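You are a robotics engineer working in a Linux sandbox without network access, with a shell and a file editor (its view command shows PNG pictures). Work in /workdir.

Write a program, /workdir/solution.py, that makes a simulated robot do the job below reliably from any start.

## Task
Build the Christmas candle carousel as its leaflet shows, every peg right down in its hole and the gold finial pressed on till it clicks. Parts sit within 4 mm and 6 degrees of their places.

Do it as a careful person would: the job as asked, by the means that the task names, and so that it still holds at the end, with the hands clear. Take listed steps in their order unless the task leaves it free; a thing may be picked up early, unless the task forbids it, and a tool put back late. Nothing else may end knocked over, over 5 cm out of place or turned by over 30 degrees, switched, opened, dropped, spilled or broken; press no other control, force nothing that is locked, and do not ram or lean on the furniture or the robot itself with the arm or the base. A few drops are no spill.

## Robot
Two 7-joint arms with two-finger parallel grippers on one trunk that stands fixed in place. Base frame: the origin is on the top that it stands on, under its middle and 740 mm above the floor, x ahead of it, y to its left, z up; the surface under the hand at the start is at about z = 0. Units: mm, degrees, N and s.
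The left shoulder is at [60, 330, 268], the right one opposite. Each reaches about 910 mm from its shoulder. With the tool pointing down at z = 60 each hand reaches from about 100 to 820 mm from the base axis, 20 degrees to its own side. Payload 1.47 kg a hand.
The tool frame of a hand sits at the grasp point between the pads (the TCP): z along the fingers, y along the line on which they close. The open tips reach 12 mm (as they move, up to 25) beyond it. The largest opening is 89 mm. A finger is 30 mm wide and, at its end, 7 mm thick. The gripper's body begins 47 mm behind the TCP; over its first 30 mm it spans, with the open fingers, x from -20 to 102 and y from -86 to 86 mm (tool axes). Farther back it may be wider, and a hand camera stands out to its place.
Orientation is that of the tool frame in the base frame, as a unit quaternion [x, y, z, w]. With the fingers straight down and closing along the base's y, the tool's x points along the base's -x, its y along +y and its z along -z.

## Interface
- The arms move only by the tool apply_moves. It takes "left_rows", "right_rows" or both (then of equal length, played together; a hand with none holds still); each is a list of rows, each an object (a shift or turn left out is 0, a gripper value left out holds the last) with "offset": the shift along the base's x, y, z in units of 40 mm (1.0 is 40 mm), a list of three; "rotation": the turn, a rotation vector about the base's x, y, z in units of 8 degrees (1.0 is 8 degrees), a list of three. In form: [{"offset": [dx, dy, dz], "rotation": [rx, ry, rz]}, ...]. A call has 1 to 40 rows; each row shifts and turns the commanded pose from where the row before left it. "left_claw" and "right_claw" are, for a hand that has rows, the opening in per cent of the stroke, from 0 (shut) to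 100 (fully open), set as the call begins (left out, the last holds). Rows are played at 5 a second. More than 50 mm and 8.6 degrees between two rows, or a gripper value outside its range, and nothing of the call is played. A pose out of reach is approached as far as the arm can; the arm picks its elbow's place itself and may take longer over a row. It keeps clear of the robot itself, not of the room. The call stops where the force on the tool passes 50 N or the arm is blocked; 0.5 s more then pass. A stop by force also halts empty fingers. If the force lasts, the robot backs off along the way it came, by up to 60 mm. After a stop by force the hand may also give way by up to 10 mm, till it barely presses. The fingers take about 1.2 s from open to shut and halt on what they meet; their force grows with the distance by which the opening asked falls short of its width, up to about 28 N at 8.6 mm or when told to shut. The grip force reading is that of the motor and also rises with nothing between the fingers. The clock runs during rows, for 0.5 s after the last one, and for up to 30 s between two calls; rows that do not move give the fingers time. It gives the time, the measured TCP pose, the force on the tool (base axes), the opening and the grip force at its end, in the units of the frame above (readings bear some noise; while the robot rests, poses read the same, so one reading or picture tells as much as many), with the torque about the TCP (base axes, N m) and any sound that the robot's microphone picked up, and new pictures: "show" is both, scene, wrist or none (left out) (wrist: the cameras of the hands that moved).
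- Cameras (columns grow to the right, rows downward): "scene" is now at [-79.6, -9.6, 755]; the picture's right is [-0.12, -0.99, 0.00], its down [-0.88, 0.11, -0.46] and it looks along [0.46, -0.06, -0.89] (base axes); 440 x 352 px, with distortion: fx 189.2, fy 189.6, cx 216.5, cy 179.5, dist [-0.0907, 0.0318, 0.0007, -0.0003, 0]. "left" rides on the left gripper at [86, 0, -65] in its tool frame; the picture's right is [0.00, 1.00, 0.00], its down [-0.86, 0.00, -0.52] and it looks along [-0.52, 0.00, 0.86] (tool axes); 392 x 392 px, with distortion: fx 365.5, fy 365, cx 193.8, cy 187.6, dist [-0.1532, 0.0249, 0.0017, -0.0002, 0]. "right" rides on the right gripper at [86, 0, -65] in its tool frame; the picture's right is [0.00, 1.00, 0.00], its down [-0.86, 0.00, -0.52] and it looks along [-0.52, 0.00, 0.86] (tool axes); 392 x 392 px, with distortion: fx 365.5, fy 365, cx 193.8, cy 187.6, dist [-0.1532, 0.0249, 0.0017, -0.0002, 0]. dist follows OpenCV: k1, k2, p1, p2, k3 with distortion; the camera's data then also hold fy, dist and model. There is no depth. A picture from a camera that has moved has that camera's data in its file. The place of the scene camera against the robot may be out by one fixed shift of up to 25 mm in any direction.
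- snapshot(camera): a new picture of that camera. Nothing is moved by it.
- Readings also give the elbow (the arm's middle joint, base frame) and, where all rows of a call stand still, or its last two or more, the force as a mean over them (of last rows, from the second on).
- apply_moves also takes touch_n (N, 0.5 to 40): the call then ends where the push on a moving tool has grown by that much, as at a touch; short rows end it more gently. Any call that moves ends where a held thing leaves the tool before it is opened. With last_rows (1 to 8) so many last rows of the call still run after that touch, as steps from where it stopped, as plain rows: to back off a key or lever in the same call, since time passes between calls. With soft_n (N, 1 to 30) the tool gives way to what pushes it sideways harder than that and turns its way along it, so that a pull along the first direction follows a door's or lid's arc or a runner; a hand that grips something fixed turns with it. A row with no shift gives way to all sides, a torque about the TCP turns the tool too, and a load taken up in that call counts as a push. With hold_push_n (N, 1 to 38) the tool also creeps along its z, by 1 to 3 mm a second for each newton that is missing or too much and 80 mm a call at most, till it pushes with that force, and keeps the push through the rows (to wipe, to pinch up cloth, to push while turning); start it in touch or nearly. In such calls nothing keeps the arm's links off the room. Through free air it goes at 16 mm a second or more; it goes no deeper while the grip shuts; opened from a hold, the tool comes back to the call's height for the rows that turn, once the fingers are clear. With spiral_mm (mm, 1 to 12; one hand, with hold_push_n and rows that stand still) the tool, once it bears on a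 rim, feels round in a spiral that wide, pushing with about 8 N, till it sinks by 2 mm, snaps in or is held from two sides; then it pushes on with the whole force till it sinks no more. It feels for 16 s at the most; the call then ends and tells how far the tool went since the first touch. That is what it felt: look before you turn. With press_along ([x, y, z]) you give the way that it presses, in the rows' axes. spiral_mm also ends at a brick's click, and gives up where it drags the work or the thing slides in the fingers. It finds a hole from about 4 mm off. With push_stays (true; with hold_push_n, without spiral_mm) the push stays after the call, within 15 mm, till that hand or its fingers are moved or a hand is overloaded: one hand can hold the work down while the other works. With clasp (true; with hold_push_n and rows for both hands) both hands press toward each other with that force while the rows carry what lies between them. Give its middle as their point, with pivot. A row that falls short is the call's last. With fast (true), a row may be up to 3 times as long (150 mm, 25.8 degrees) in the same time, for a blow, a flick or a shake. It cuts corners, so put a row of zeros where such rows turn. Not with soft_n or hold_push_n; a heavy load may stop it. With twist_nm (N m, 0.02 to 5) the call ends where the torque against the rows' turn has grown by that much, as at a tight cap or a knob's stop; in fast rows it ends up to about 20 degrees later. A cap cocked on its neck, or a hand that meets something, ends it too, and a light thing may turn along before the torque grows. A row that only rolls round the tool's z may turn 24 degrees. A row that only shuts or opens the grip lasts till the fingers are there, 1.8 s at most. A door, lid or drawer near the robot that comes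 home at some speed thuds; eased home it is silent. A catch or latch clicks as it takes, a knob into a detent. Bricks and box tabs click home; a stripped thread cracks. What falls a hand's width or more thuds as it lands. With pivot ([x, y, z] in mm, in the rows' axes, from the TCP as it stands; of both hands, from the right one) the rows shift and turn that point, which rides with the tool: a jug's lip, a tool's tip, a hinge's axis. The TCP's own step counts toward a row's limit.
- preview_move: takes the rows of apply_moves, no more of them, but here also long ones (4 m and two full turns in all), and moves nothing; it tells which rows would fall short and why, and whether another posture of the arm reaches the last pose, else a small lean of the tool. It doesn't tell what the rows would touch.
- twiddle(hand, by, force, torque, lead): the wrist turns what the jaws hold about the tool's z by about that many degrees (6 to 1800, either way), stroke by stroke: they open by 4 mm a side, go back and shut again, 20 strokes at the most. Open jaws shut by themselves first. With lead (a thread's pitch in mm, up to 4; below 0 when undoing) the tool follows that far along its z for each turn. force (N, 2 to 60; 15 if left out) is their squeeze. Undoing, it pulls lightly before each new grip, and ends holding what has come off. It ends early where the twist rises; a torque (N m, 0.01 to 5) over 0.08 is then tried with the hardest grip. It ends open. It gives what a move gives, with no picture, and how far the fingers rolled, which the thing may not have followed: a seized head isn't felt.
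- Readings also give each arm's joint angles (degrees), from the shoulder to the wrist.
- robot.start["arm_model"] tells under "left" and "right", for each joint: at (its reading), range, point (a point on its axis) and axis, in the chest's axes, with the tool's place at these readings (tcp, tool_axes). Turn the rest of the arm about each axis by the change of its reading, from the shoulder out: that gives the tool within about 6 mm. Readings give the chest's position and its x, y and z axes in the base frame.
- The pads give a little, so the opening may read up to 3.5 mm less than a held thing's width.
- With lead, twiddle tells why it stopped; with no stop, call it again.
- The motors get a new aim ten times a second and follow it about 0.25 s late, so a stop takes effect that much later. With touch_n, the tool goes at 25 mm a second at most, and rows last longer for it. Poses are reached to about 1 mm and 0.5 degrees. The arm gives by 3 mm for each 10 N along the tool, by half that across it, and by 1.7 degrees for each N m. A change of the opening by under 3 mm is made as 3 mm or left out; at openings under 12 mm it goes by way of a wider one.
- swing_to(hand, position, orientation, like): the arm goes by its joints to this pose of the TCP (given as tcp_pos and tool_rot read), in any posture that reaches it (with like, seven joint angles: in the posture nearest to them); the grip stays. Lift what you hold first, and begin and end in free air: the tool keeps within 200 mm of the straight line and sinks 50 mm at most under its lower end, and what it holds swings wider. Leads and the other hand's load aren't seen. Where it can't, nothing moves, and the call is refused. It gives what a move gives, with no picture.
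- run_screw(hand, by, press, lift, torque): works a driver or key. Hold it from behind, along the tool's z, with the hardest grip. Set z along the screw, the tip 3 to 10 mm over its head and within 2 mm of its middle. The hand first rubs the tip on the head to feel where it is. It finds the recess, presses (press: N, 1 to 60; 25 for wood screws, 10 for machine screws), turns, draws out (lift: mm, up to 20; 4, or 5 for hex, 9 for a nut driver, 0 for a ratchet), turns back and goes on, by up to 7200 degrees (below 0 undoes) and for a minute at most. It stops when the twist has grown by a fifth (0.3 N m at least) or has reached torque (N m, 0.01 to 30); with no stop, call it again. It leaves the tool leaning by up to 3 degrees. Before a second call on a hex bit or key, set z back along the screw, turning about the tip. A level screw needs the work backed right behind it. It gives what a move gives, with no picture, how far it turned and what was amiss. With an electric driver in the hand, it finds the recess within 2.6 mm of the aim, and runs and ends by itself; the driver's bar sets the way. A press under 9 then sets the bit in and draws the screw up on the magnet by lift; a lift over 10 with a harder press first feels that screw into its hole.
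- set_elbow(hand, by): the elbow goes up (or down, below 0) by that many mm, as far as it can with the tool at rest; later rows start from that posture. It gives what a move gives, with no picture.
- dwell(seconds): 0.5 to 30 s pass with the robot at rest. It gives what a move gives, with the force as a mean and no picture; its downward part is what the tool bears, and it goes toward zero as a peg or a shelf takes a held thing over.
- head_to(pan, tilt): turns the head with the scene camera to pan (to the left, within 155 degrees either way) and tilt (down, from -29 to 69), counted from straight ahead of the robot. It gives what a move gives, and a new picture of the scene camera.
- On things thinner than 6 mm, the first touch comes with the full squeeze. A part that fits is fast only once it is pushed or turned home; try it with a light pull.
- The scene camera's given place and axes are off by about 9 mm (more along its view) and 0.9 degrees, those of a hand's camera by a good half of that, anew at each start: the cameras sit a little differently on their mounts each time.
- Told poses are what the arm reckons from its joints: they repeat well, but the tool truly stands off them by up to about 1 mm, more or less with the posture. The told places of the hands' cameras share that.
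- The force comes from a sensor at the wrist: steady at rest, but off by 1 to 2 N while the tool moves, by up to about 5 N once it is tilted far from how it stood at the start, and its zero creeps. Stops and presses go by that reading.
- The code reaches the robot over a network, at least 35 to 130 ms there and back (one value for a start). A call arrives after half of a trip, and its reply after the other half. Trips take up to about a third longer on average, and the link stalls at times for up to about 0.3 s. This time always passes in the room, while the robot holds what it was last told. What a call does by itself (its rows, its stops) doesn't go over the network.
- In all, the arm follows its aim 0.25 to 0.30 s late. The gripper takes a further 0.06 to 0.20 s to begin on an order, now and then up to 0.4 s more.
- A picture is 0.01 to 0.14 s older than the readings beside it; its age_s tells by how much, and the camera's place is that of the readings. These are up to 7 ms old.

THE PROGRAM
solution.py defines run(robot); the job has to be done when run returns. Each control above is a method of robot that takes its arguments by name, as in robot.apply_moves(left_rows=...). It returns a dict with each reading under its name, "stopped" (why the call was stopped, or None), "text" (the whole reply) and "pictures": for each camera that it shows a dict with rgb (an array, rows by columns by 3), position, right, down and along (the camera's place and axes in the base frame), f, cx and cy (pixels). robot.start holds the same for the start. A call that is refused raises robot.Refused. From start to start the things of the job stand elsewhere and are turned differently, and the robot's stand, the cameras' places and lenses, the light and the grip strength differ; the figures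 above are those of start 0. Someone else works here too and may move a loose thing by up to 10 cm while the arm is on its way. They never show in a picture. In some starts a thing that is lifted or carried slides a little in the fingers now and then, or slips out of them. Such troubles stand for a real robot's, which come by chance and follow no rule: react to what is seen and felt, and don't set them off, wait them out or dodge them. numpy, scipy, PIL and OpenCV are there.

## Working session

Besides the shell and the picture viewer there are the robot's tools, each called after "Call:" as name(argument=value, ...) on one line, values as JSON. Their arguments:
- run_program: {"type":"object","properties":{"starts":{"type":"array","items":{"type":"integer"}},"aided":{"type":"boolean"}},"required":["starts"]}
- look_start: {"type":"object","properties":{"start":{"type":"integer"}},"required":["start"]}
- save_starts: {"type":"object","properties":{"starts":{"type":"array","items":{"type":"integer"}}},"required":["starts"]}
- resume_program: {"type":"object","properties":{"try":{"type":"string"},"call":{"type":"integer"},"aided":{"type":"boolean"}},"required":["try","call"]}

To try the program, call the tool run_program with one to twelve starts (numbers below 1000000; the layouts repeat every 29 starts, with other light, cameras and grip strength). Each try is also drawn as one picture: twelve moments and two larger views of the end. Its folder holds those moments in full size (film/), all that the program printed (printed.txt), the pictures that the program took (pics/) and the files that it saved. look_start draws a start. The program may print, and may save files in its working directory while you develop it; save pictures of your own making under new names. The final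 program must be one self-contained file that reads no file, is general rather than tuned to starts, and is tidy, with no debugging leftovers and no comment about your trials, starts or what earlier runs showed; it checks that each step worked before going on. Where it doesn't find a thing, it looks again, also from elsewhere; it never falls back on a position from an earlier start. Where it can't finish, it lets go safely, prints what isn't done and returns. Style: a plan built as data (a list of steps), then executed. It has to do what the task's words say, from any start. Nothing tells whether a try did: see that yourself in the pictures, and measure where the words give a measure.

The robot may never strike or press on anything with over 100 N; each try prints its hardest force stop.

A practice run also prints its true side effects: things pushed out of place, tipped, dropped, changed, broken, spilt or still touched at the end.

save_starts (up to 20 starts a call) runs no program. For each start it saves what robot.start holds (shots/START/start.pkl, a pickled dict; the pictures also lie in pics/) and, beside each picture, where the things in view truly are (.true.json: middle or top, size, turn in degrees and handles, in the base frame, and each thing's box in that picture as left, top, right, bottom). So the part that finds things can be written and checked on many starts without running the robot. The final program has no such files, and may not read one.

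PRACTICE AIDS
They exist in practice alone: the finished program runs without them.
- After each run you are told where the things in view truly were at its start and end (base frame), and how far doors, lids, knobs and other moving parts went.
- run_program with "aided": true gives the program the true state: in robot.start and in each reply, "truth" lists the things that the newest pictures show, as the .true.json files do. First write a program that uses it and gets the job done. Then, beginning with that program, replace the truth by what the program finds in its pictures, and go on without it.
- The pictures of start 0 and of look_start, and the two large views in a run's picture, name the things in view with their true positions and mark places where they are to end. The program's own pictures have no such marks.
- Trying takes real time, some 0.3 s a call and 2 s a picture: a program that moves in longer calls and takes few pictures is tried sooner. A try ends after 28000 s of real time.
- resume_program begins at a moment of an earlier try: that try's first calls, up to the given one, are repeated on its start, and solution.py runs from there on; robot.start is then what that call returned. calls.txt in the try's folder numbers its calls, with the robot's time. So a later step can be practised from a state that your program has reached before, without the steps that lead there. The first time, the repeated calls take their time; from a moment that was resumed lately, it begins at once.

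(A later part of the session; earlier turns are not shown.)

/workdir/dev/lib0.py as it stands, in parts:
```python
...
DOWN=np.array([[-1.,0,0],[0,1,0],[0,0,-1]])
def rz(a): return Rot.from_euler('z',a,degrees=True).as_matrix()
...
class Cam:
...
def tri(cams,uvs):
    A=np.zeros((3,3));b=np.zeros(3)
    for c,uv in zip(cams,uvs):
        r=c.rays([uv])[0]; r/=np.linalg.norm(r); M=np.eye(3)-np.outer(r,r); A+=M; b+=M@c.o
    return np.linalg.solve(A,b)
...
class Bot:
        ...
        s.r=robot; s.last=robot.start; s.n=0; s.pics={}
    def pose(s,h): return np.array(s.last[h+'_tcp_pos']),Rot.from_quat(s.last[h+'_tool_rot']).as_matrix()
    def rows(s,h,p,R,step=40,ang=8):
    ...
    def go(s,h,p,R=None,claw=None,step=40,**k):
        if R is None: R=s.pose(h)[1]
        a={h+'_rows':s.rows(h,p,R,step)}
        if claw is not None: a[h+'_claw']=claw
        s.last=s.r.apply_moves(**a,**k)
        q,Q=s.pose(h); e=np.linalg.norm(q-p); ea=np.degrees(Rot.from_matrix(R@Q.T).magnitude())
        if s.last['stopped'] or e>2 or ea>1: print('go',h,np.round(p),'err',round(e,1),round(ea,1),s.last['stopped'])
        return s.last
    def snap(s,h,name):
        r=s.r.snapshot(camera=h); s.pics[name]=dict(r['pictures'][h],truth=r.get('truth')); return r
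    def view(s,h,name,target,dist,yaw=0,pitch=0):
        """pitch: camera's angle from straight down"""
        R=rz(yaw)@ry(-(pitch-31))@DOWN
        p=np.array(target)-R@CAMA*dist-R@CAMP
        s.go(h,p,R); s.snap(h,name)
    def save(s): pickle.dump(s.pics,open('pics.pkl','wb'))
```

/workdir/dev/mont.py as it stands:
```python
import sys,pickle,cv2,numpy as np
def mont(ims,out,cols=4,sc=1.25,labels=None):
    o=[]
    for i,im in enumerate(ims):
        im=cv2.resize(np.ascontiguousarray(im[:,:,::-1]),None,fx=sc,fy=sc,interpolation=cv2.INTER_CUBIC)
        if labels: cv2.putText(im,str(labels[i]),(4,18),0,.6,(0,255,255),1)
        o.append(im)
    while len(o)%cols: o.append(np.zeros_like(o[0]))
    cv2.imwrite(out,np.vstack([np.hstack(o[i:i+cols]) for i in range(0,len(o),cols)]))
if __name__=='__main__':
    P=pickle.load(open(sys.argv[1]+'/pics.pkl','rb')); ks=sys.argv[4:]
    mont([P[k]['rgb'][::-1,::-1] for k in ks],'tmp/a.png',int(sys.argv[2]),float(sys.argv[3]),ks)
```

```bash
cd /workdir; cat > dev/fit0.py <<'EOF'
import sys; sys.path.insert(0,'/workdir/dev')
from lib0 import *
from scipy.optimize import least_squares
np.set_printoptions(precision=2,suppress=True,linewidth=160)
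def pose(p=(0,0,0),R=None):
    T=np.eye(4); T[:3,3]=p
    if R is not None: T[:3,:3]=R
    return T
def dT(v): return pose(v[:3],Rot.from_rotvec(np.radians(v[3:6])).as_matrix())
def ap(T,P): return P@T[:3,:3].T+T[:3,3]
inv=np.linalg.inv
class View:
    def __init__(s,p):
        c=Cam(p); s.f=c.K[0,0]; s.n=440; s.c=s.n/2
        K=np.array([[s.f,0,s.c],[0,s.f,s.c],[0,0,1]])
        m=cv2.initUndistortRectifyMap(c.K,c.d,None,K,(s.n,s.n),cv2.CV_32FC1)
        s.img=cv2.remap(c.rgb.astype(np.float32),*m,cv2.INTER_CUBIC,borderMode=cv2.BORDER_REPLICATE)
        s.valid=(m[0]>2)&(m[0]<389)&(m[1]>2)&(m[1]<389)
        s.T0=pose(c.o,Rot.from_matrix(c.R.T).as_matrix()); s.T=s.T0; s.p=p
        dark=(cv2.GaussianBlur(s.img,(0,0),1.5).max(2)<50)&(m[1]>265)
        s.free=s.valid&~(cv2.dilate(cv2.morphologyEx(dark.astype(np.uint8),cv2.MORPH_OPEN,np.ones((25,25))),np.ones((25,25)))>0)
    def pr(s,C): return C[:,:2]/C[:,2:]*s.f+s.c
    def proj(s,P): return s.pr(ap(inv(s.T),P))
    def ray(s,uv): uv=np.array(uv,float).reshape(-1,2); return np.c_[(uv-s.c)/s.f,np.ones(len(uv))]@s.T[:3,:3].T
    def plane(s,T,ext,res):
        """picture projected on the xy plane of T"""
        xs=np.arange(ext[0],ext[1],1/res); ys=np.arange(ext[3],ext[2],-1/res)
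        X,Y=np.meshgrid(xs,ys); uv=s.proj(ap(T,np.c_[X.ravel(),Y.ravel(),0*X.ravel()])).reshape(*X.shape,2).astype(np.float32)
        return cv2.remap(s.img,uv[...,0],uv[...,1],cv2.INTER_CUBIC).clip(0,255).astype(np.uint8)
def edges(v,uv,nr,L):
    t=np.arange(-L-1,L+1.01,.5); tg=nr[:,::-1]*[1,-1]
    pr=0
    for k in(-1,0,1):
        q=(uv[:,None]+nr[:,None]*t[None,:,None]+k*tg[:,None]).astype(np.float32)
        pr=pr+cv2.remap(v.img,q[...,0],q[...,1],cv2.INTER_LINEAR)/3
    g=np.linalg.norm(pr[:,2:]-pr[:,:-2],axis=2); t=t[1:-1]
    i=(g*np.exp(-.5*(t/L)**2))[:,1:-1].argmax(1)+1; r=np.arange(len(uv))
    for _ in range(2):
        i=np.clip(i+(g[r,i+1]>g[r,i])-(g[r,i-1]>g[r,i]),1,len(t)-2)
    a,b,c=g[r,i-1],g[r,i],g[r,i+1]
    off=t[i]+.5*np.clip(.5*(a-c)/np.minimum(a-2*b+c,-1e-6),-1,1)
    return off,b
def ring(c,r,z,n=24):
    a=np.arange(n)*2*np.pi/n
    return np.c_[c[0]+r*np.cos(a),c[1]+r*np.sin(a),z+0*a]
def pol(r,a): return np.array([r*np.cos(np.radians(a)),r*np.sin(np.radians(a))])
def outline(v,T,solids,marks,sp=3.):
    """returns vertex index pairs, weights, normals, kind"""
    V=np.vstack(solids+marks); C=ap(inv(v.T)@T,V); U=v.pr(C); out=[]; o=0; hulls=[]
    for k,S in enumerate(solids+marks):
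        if k<len(solids): idx=cv2.convexHull(U[o:o+len(S)].astype(np.float32),returnPoints=False)[:,0]+o
        else: idx=np.arange(len(S))+o
        o+=len(S); u=U[idx]
        if cv2.contourArea(u.astype(np.float32),True)<0: idx=idx[::-1]; u=U[idx]
        j=np.roll(idx,-1); d=U[j]-u; l=np.linalg.norm(d,axis=1)+1e-9; nr=d[:,::-1]*[1,-1]/l[:,None]
        if k<len(solids): hulls.append((nr,(nr*u).sum(1)))
        cs=np.r_[0,np.cumsum(l)]; s=np.arange(sp/2,cs[-1],sp); e=np.searchsorted(cs,s)-1; w=(s-cs[e])/l[e]
        w=w/C[j[e],2]/(w/C[j[e],2]+(1-w)/C[idx[e],2])
        out.append(np.c_[idx[e],j[e],w,nr[e],k+0*w])
    O=np.vstack(out); i,j,w=O[:,0].astype(int),O[:,1].astype(int),O[:,2:3]
    uv=v.pr(C[i]*(1-w)+C[j]*w); k=O[:,5].astype(int); ok=np.ones(len(O),bool)
    for m,(nr,d) in enumerate(hulls): ok&=((uv@nr.T-d).max(1)>.5)|(k==m)|(k>=len(solids))
    q=np.round(uv).astype(int).clip(0,v.n-1); ok&=v.free[q[:,1],q[:,0]]
    return i[ok],j[ok],w[ok],uv[ok],O[ok,3:5],k[ok]
def bundle(items,x0,Ls=(8,4,2.5,2,2),prior=None,verbose=True,minG=4):
    """items(x) -> list of (view, Tcam, Tobj, solids, marks)"""
    x=np.array(x0,float)
    for L in Ls:
        M=[]
        for v,Tc,T,S,K in items(x):
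            v.T=Tc; i,j,w,uv,nr,k=outline(v,T,S,K)
            if len(i)==0: M.append(None); continue
            off,g=edges(v,uv,nr,L); ok=g>minG
            M.append((i[ok],j[ok],w[ok],(uv+nr*off[:,None])[ok],nr[ok]))
        def res(y,split=False):
            r=[]
            for (v,Tc,T,S,K),m in zip(items(y),M):
                if m is None: continue
                i,j,w,q,nr=m; C=ap(inv(Tc)@T,np.vstack(S+K)); r.append(((v.pr(C[i]*(1-w)+C[j]*w)-q)*nr).sum(1))
            if split: return r
            return np.concatenate(r+[(y-x0)*(0.01 if prior is None else prior)])
        x=least_squares(res,x,loss='cauchy',f_scale=L/6,max_nfev=12).x
    for v,Tc,*_ in items(x): v.T=Tc
    if verbose: print('med res',np.array([np.median(np.abs(r)) for r in res(x,True)]))
    return x
def draw(v,T,S,K,sc=3,crop=True,size=480):
    i,j,w,uv,nr,k=outline(v,T,S,K)
    lo,hi=uv.min(0),uv.max(0); c=(lo+hi)/2; h=(hi-lo).max()/2+8; sc=size/2/h
    A=np.array([[-sc,0,size/2+sc*c[0]],[0,-sc,size/2+sc*c[1]]])
    im=cv2.warpAffine(v.img,A,(size,size),flags=cv2.INTER_CUBIC).clip(0,255).astype(np.uint8)
    for p in uv@A[:,:2].T+A[:,2]: cv2.circle(im,(int(p[0]*16),int(p[1]*16)),14,(0,255,255),-1,cv2.LINE_AA,4)
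    return im
from mont import mont
EOF
cat > dev/c1.py <<'EOF'
from fit0 import *
P=pickle.load(open('runs/004_start0/pics.pkl','rb'))
def base(g):
    z,R1,r1,R2,r2,r3,z2=g
    return [],[ring(pol(R1,90+120*k),r1,z) for k in range(3)]+[ring(pol(R2,30+120*k),r,z+z2,48) for k in range(3) for r in(r2,r3)]
out={}
for h in 'LR':
    V=[View(P[f'base{h}{i}']) for i in range(8)]
    g=[25,78,5,86,15,7.5,0.5]
    Ts=[]
    for v in V:
        best=None
        for dx in(-6,-3,0,3,6):
            for dy in(-6,-3,0,3,6):
                i,j,w,uv,nr,k=outline(v,pose([311+dx,-123+dy,0],rz(-91)),*base(g)); s=edges(v,uv,nr,2)[1].mean()
                if best is None or s>best[0]: best=(s,dx,dy)
        T0=pose([311+best[1],-123+best[2],0],rz(-91))
        x=bundle(lambda x:[(v,v.T0,T0@dT(x),*base(g))],np.zeros(6),(4,3,2),verbose=False); Ts.append(T0@dT(x))
    Q=ring((0,0),80,25,6)
    x=least_squares(lambda x:np.concatenate([(v.pr(ap(inv(v.T0@dT(x))@pose([*x[6:8],0],rz(x[8])),Q))-v.proj(ap(T,Q))).ravel() for v,T in zip(V,Ts)]),[0]*6+[311,-123,-91]).x
    x=bundle(lambda x:[(v,v.T0@dT(x),pose([*x[6:8],0],rz(x[8])),*base(x[9:])) for v in V],list(x)+g,(5,3,2,2))
    print(x); out[h]=x[:6]
    T0=pose([*x[6:8],0],rz(x[8]))
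    for v in V:
        Tc=v.T; y=bundle(lambda y:[(v,Tc,pose(y[:3])@T0@pose([0,0,25])@dT([0,0,0,*y[3:]])@pose([0,0,-25]),*base(x[9:]))],np.zeros(6),(3,2,2),verbose=False); print(y)
    mont([draw(v,T0,*base(x[9:])) for v in V[:4]],'tmp/a.png',4,1)
pickle.dump(out,open('tmp/cal0.pkl','wb'))
EOF
cd /workdir; python3 dev/c1.py
```

```text
med res [0.18 0.14 0.2  0.14 0.29 0.21 0.32 0.17]
[   3.17   -2.78   -0.29    0.03    0.25   -0.38  310.2  -122.51  -90.56   25.67   77.54    5.57   85.57   16.45    7.69    0.67]
[-0.01 -0.2   0.12 -0.14  0.02 -0.03]
[-0.03  0.1  -0.14  0.22 -0.14 -0.03]
[-0.13  0.18  0.19 -0.05 -0.04  0.02]
[ 0.01 -0.06 -0.08 -0.08 -0.06 -0.05]
[-0.07 -0.61 -0.38 -0.13 -0.12 -0.06]
[ 0.18  0.07 -0.01  0.22 -0.28 -0.03]
[ 0.16 -0.52 -0.42 -0.09 -0.09 -0.07]
[-0.15  0.11  0.2   0.1   0.06 -0.04]
med res [0.12 0.18 0.11 0.16 0.12 0.42 0.28 0.1 ]
[   0.19   -1.45    6.07   -0.03   -0.07   -0.29  309.59 -122.23  -90.31   25.06   77.54    5.83   85.48   16.35    7.93    0.7 ]
[ 0.17 -0.07 -0.31 -0.16 -0.12 -0.08]
[ 0.17  0.14  0.04 -0.09 -0.08 -0.05]
[ 0.06 -0.13  0.08 -0.05  0.03  0.02]
[ 0.04 -0.03  0.35 -0.07  0.22  0.03]
[ 0.01 -0.09  0.33 -0.04  0.08  0.01]
[-0.39 -0.15 -0.29 -0.3   0.04  0.02]
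[ 0.22 -0.21 -0.48 -0.16 -0.24 -0.03]
[ 0.08  0.07 -0.13  0.03 -0.09 -0.01]
```

```bash
cd /workdir; python3 - <<'EOF'
s=open('dev/lib0.py').read()
s=s.replace("truth=r.get('truth'));","truth=r.get('truth'),hand=h,read={k:v for k,v in s.last.items() if k not in('pictures','truth','arm_model')});")
s=s.replace("    def save(s)","""    def grip(s,h,c,n=1):
        s.last=s.r.apply_moves(**{h+'_rows':[{}]*n,h+'_claw':c}); return s.last[h+'_gripper_width']
    def swing(s,h,p,R,**k):
        s.last=s.r.swing_to(hand=h,position=list(map(float,p)),orientation=Rot.from_matrix(R).as_quat().tolist(),**k)
    def save(s)""")
open('dev/lib0.py','w').write(s)
EOF
cat > dev/e3.py <<'EOF'
def run(robot):
    b=Bot(robot)
    S=np.array([350,-200,380.])
    b.go('right',S,DOWN)
    b.view('left','g0',S+[-20,0,90],420,-90,90)
    print(robot.snapshot(camera='right')['text'])
    b.go('right',S,rz(90)@DOWN); b.snap('left','g1')
    b.grip('right',30); b.snap('left','g2')
    print(b.last['text'])
    b.view('left','g3',S+[0,0,20],200,-90,90)
    b.grip('right',0); b.snap('left','g4');b.snap('right','g4r')
    print(b.last['text'])
    b.grip('right',100); b.snap('left','g5')
    b.go('right',S,DOWN,claw=0); b.snap('left','g6')
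    for n,p,mid in (('pillar',[391.5,-267,135],56),('candle',[482.5,-317,80],34),('spindle',[461.5,-266,160],65),('tree',[576.5,-220,42],10),('toad',[146,-92,52],27),('crown',[518.5,-474,37],25)):
        p=np.array(p,float)
        b.go('right',[p[0],p[1],300],DOWN,claw=50); b.go('right',p+[0,0,60],DOWN); b.go('right',p,DOWN,step=15)
        w=b.grip('right',0); print(n,w,b.last['right_finger_force'],b.last['right_force'])
        b.go('right',p+[0,0,30],DOWN,step=10); b.go('right',[p[0],p[1],380],DOWN)
        q=S+[0,-60 if n in('pillar','spindle') else 0,20+mid]
        if n=='crown': q+=[0,-40,45]
        b.go('right',q,DOWN); b.snap('left',n+'A'); b.snap('right',n+'H'); print(b.last['right_force'])
        b.go('right',q,rz(90)@DOWN); b.snap('left',n+'B')
        b.go('right',[p[0],p[1],380],DOWN); b.go('right',p+[0,0,30],DOWN); b.go('right',p,DOWN,step=5,touch_n=6)
        b.grip('right',50); b.go('right',[p[0],p[1],300],DOWN)
    S=np.array([350,200,380.])
    b.go('left',S,DOWN)
    b.go('right',[350,-100,380],DOWN)
    b.view('right','h0',S+[0,0,20],200,90,90)
    for n,p,mid,yaw in (('tt',[184,81,42],65,0),('hub',[255,213,24],50,-30),('vane',[388,239,52],20,0)):
        p=np.array(p,float); D=rz(yaw)@DOWN
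        b.go('left',[p[0],p[1],300],D,claw=100 if n=='hub' else 50); b.go('left',p+[0,0,60],D); b.go('left',p,D,step=15,touch_n=6)
        w=b.grip('left',0); print(n,w,b.last['left_finger_force'],b.last['left_force'])
        b.go('left',p+[0,0,30],D,step=10); b.go('left',[p[0],p[1],380],D)
        q=S+[0,0,20+mid]
        b.go('left',q,DOWN); b.snap('right',n+'A'); b.snap('left',n+'H'); print(b.last['left_force'])
        b.go('left',q+[0,0,30],rz(-70)@DOWN); b.snap('right',n+'B')
        b.go('left',[p[0],p[1],380],D); b.go('left',p+[0,0,30],D); b.go('left',p,D,step=5,touch_n=6)
        b.grip('left',100 if n=='hub' else 50); b.go('left',[p[0],p[1],300],D)
    b.save()
EOF
cat dev/lib0.py dev/e3.py > solution.py
```

```text
(no output)
```

Call:
run_program(starts=[0], aided=true)

```text
start 0: the program ran to its end; ended at 271 s after 165 calls; force stops 3, the hardest at 78 N; side effects: none; picture: runs/005_start0/film.png
truly, at the start (base frame, mm): carousel base middle [311.0, -123.0, 21.0], turned -91.0 degrees; round turntable middle [184.0, 81.0, 17.0], turned -72.0 degrees; toadstool middle [146.0, -92.0, 25.0], turned -112.0 degrees; fir tree middle [177.0, -278.0, 32.0], turned -31.0 degrees; fir tree middle [577.0, -220.0, 32.0], turned 21.0 degrees; turned pillar middle [252.0, -271.0, 79.0], turned -89.0 degrees; turned pillar middle [322.0, -269.0, 79.0], turned -89.0 degrees; turned pillar middle [392.0, -267.0, 79.0], turned -89.0 degrees; candle middle [383.0, -320.0, 46.0], turned -89.0 degrees; candle middle [433.0, -319.0, 46.0], turned -89.0 degrees; candle middle [483.0, -317.0, 46.0], turned -89.0 degrees; three-cornered crown middle [519.0, -474.0, 13.0], turned 149.0 degrees; long spindle middle [462.0, -266.0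, 95.0], turned -89.0 degrees; fan hub middle [255.0, 213.0, 12.0], turned 169.0 degrees; fan vane middle [314.0, 371.0, 8.0], turned -107.0 degrees; fan vane middle [419.0, 239.0, 28.0], turned 0.0 degrees
truly, at the end (base frame, mm): carousel base middle [311.0, -123.0, 21.0], turned -91.0 degrees; round turntable middle [176.0, 81.0, 17.0], turned -40.0 degrees; toadstool middle [131.0, -212.0, 13.0], turned -135.0 degrees; fir tree middle [177.0, -278.0, 32.0], turned -31.0 degrees; fir tree middle [577.0, -221.0, 32.0], turned 16.0 degrees; turned pillar middle [252.0, -271.0, 79.0], turned -89.0 degrees; turned pillar middle [322.0, -269.0, 79.0], turned -89.0 degrees; turned pillar middle [392.0, -267.0, 79.0], turned -88.0 degrees; candle middle [433.0, -319.0, 46.0], turned -89.0 degrees; candle middle [483.0, -317.0, 46.0], turned -88.0 degrees; three-cornered crown middle [517.0, -467.0, 13.0], turned 149.0 degrees; long spindle middle [452.0, -261.0, 95.0], turned -85.0 degrees; fan hub middle [256.0, 213.0, 12.0], turned 169.0 degrees; fan vane middle [314.0, 371.0, 8.0], turned -107.0 degrees; fan vane middle [418.0, 239.0, 32.0], turned 0.0 degrees; fan vane middle [419.0, 185.0, 28.0], turned 0.0 degrees
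.0, 1.0, 0.0], [0.0, 0.0, 1.0]]
head pan, tilt: [-6.9, 62.7]
pillar 17.2 27.7 [0.0, 0.1, 0.1]
[0.0, -0.1, -0.4]
candle 14.0 28.0 [-0.2, -0.1, 0.1]
[0.2, -0.6, -0.3]
spindle 12.0 27.3 [-0.3, -0.3, 0.0]
[-0.3, -0.2, -0.1]
tree 27.6 28.1 [-0.2, 0.2, 0.0]
[0.3, -0.4, -0.5]
go right [ 576. -220.   42.] err 2.7 0.4 None
go right [ 576. -220.  300.] err 2.7 0.4 None
go right [146. -92. 300.] err 134.2 11.4 stopped in row 11 (left hand): the force on the tool passed its limit at 66 N (the readings are from after the stop) (hand on the other arm); the commanded pose is now the measured one
go right [146. -92. 112.] err 210.9 9.4 None
go right [146. -92.  52.] err 261.5 9.4 None
toad 0.0 20.1 [3.0, -3.2, 1.3]
go right [146. -92.  82.] err 235.4 9.3 None
go right [146. -92. 380.] err 111.7 14.9 stopped in row 3 (left hand): the force on the tool passed its limit at 76 N (the readings are from after the stop) (hand on the other arm); the commanded pose is now the measured one
go right [ 350. -200.  427.] err 3.8 2.6 None
[0.0, 0.2, -0.4]
go right [146. -92.  52.] err 22.5 0.2 stopped in row 4 (right hand): the force on the tool changed by as much as was asked; the commanded pose now lies on the row's line, as far along as the tool got
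go right [ 518. -474.   37.] err 11.0 1.3 None
crown 0.0 21.7 [-1.8, -3.0, 21.7]
go right [ 518. -474.   67.] err 13.3 0.6 stopped in row 2 (right hand): the held thing left the tool; the commanded pose is now the measured one
[0.1, 0.0, -0.5]
go right [ 518. -474.   37.] err 13.2 0.4 stopped in row 5 (right hand): the force on the tool changed by as much as was asked; the commanded pose now lies on the row's line, as far along as the tool got
go left [184.  81. 300.] err 155.3 9.1 stopped in row 4 (left hand): the force on the tool passed its limit at 78 N (the readings are from after the stop) (hand on the other arm); the commanded pose is now the measured one
go left [184.  81. 102.] err 1.1 2.5 None
tt 26.0 27.8 [0.1, 0.2, -0.1]
[-0.6, -0.2, -1.1]
go left [184.  81.  42.] err 2.1 0.5 stopped in row 7 (left hand): the force on the tool changed by as much as was asked; the commanded pose now lies on the row's line, as far along as the tool got
hub 58.0 27.2 [-0.5, 0.1, 0.0]
[0.0, -0.2, -0.2]
vane 12.0 27.1 [-0.3, 0.3, 0.0]
[0.2, 0.2, -0.2]
go left [388. 239.  52.] err 23.2 0.4 stopped in row 4 (left hand): the force on the tool changed by as much as was asked; the commanded pose now lies on the row's line, as far along as the tool got
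```

```bash
cd /workdir; d=$(ls -d runs/*|tail -1); python3 dev/mont.py $d 4 1.25 g0 g1 g2 g3 g4 g5 g6 g4r; cp tmp/a.png tmp/b.png; python3 dev/mont.py $d 6 0.85 pillarA pillarB pillarH candleA candleB candleH spindleA spindleB spindleH treeA treeB treeH toadA toadB toadH crownA crownB crownH ttA ttB ttH hubA hubB hubH vaneA vaneB vaneH
```

```text
(no output)
```

View /workdir/tmp/b.png

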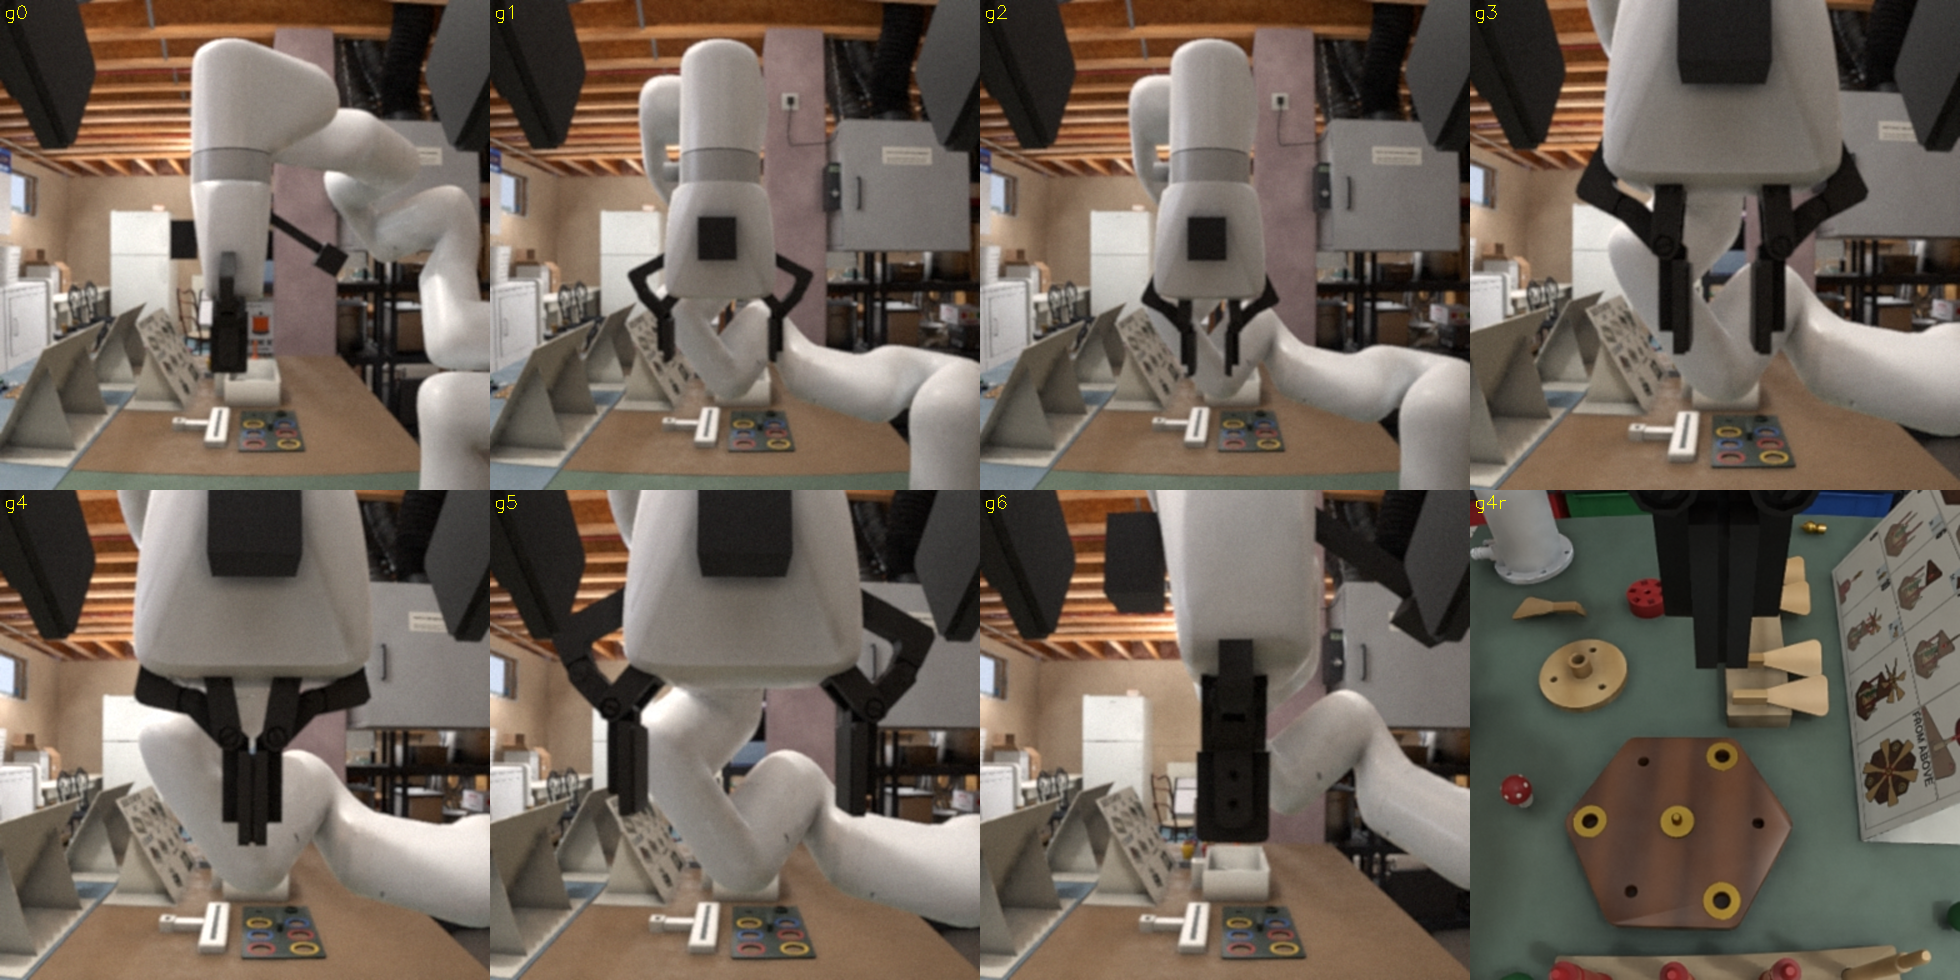

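View /workdir/tmp/a.png

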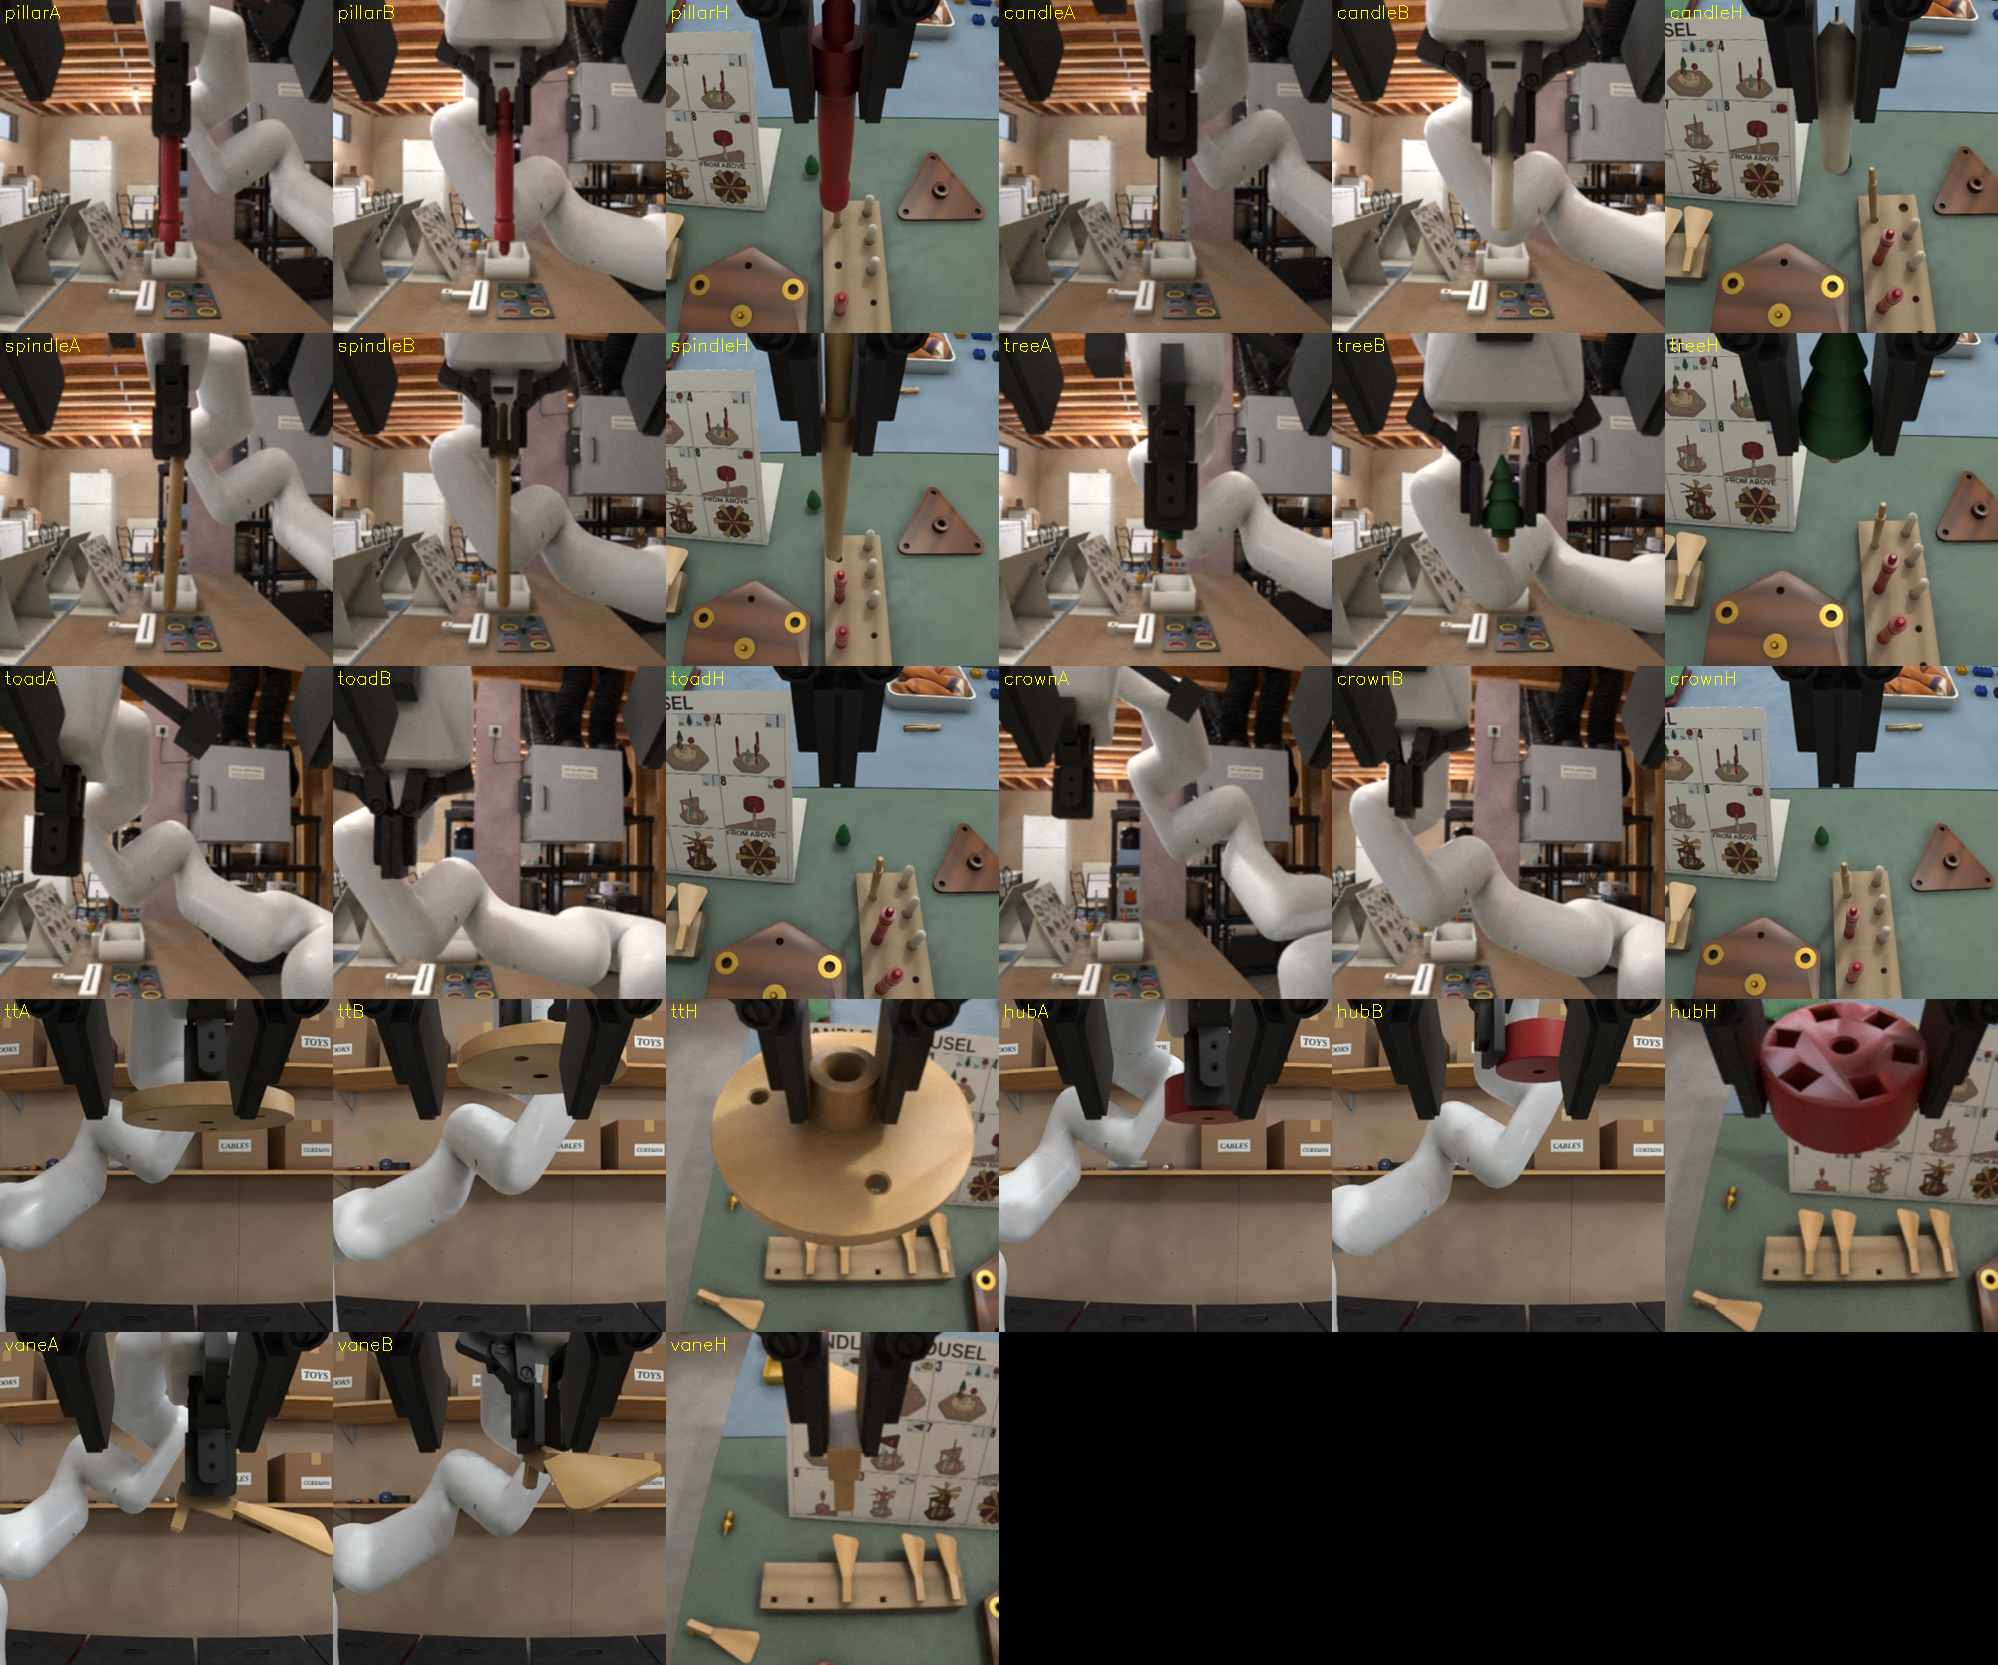

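```bash
cd /workdir; cat >> dev/fit0.py <<'EOF'
def load(run):
    P=pickle.load(open(f'/workdir/runs/{run}/pics.pkl','rb')); cal=pickle.load(open('/workdir/tmp/cal0.pkl','rb')); V={}
    for k,p in P.items():
        v=View(p); h=p.get('hand') or ('right' if k.startswith(('baseR','cr','rack')) else 'left')
        v.T=v.T0=v.T0@dT(cal[h[0].upper()]); V[k]=v
        if 'read' in p: v.tool={h:pose(p['read'][h+'_tcp_pos'],Rot.from_quat(p['read'][h+'_tool_rot']).as_matrix()) for h in('left','right')}
    return V
def grid(v,T,ext,res,step=10,gamma=.7):
    im=(255*(v.plane(T,ext,res)/255.)**gamma).astype(np.uint8); o=im.copy()
    for x in np.arange(np.ceil(ext[0]/step)*step,ext[1],step):
        u=int(round((x-ext[0])*res)); cv2.line(o,(u,0),(u,9999),(0,255,255),1)
    for y in np.arange(np.ceil(ext[2]/step)*step,ext[3],step):
        u=int(round((ext[3]-y)*res)); cv2.line(o,(0,u),(9999,u),(0,255,255),1)
    im=cv2.addWeighted(im,.75,o,.25,0)
    for x in np.arange(np.ceil(ext[0]/step)*step,ext[1],step): cv2.putText(im,str(int(x)),(int((x-ext[0])*res)+1,10),0,.35,(255,255,0),1)
    for y in np.arange(np.ceil(ext[2]/step)*step,ext[3],step): cv2.putText(im,str(int(y)),(0,int((ext[3]-y)*res)-1),0,.35,(255,255,0),1)
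    return im
def row(ims,out='/workdir/tmp/a.png'):
    H=max(i.shape[0] for i in ims); cv2.imwrite(out,np.hstack([np.pad(i,((0,H-i.shape[0]),(0,3),(0,0))) for i in ims])[:,:,::-1])
EOF
cat > dev/c2.py <<'EOF'
from fit0 import *
V=load('005_start0')
YZ=pose(R=np.array([[0,0,-1],[1,0,0],[0,-1,0.]])); XZ=pose(R=np.array([[1,0,0],[0,0,1],[0,-1,0.]]))
ims=[]
for n,ext in (('pillar',(-20,20,-135,22)),('spindle',(-20,20,-160,30)),('candle',(-20,20,-80,12)),('tree',(-25,25,-48,28))):
    v=V[n+'B']; ims.append(grid(v,v.tool['right']@YZ,ext,6 if n in('pillar','spindle') else 10))
W=load('004_start0'); v=W['fin0']
g=lambda v,uv:uv
a=tri([Cam(W[k].p) for k in('fin0','fin1')],[391-np.array([197,1242-980])/1.25,391-np.array([681-490,1231-980])/1.25]); print(a)
ims.append(grid(v,pose([515,390,10],rz(-93)),(-25,25,-40,40),10))
row(ims)
v=V['g0']; a=grid(v,v.tool['right']@XZ,(-60,160,-40,300),2.5,20)
v=V['g1']; b=grid(v,v.tool['right']@YZ,(-100,100,-40,300),2.5,20)
v=V['g3']; c=grid(v,v.tool['right']@YZ@pose([0,0,-10]),(0,90,-40,120),5,10)
v=V['g4']; d=grid(v,v.tool['right']@YZ@pose([0,0,-10]),(-10,70,-40,120),5,10)
row([a,b,c,d],'tmp/b.png')
EOF
python3 dev/c2.py
```

```text
[488.52 387.53  13.48]
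```

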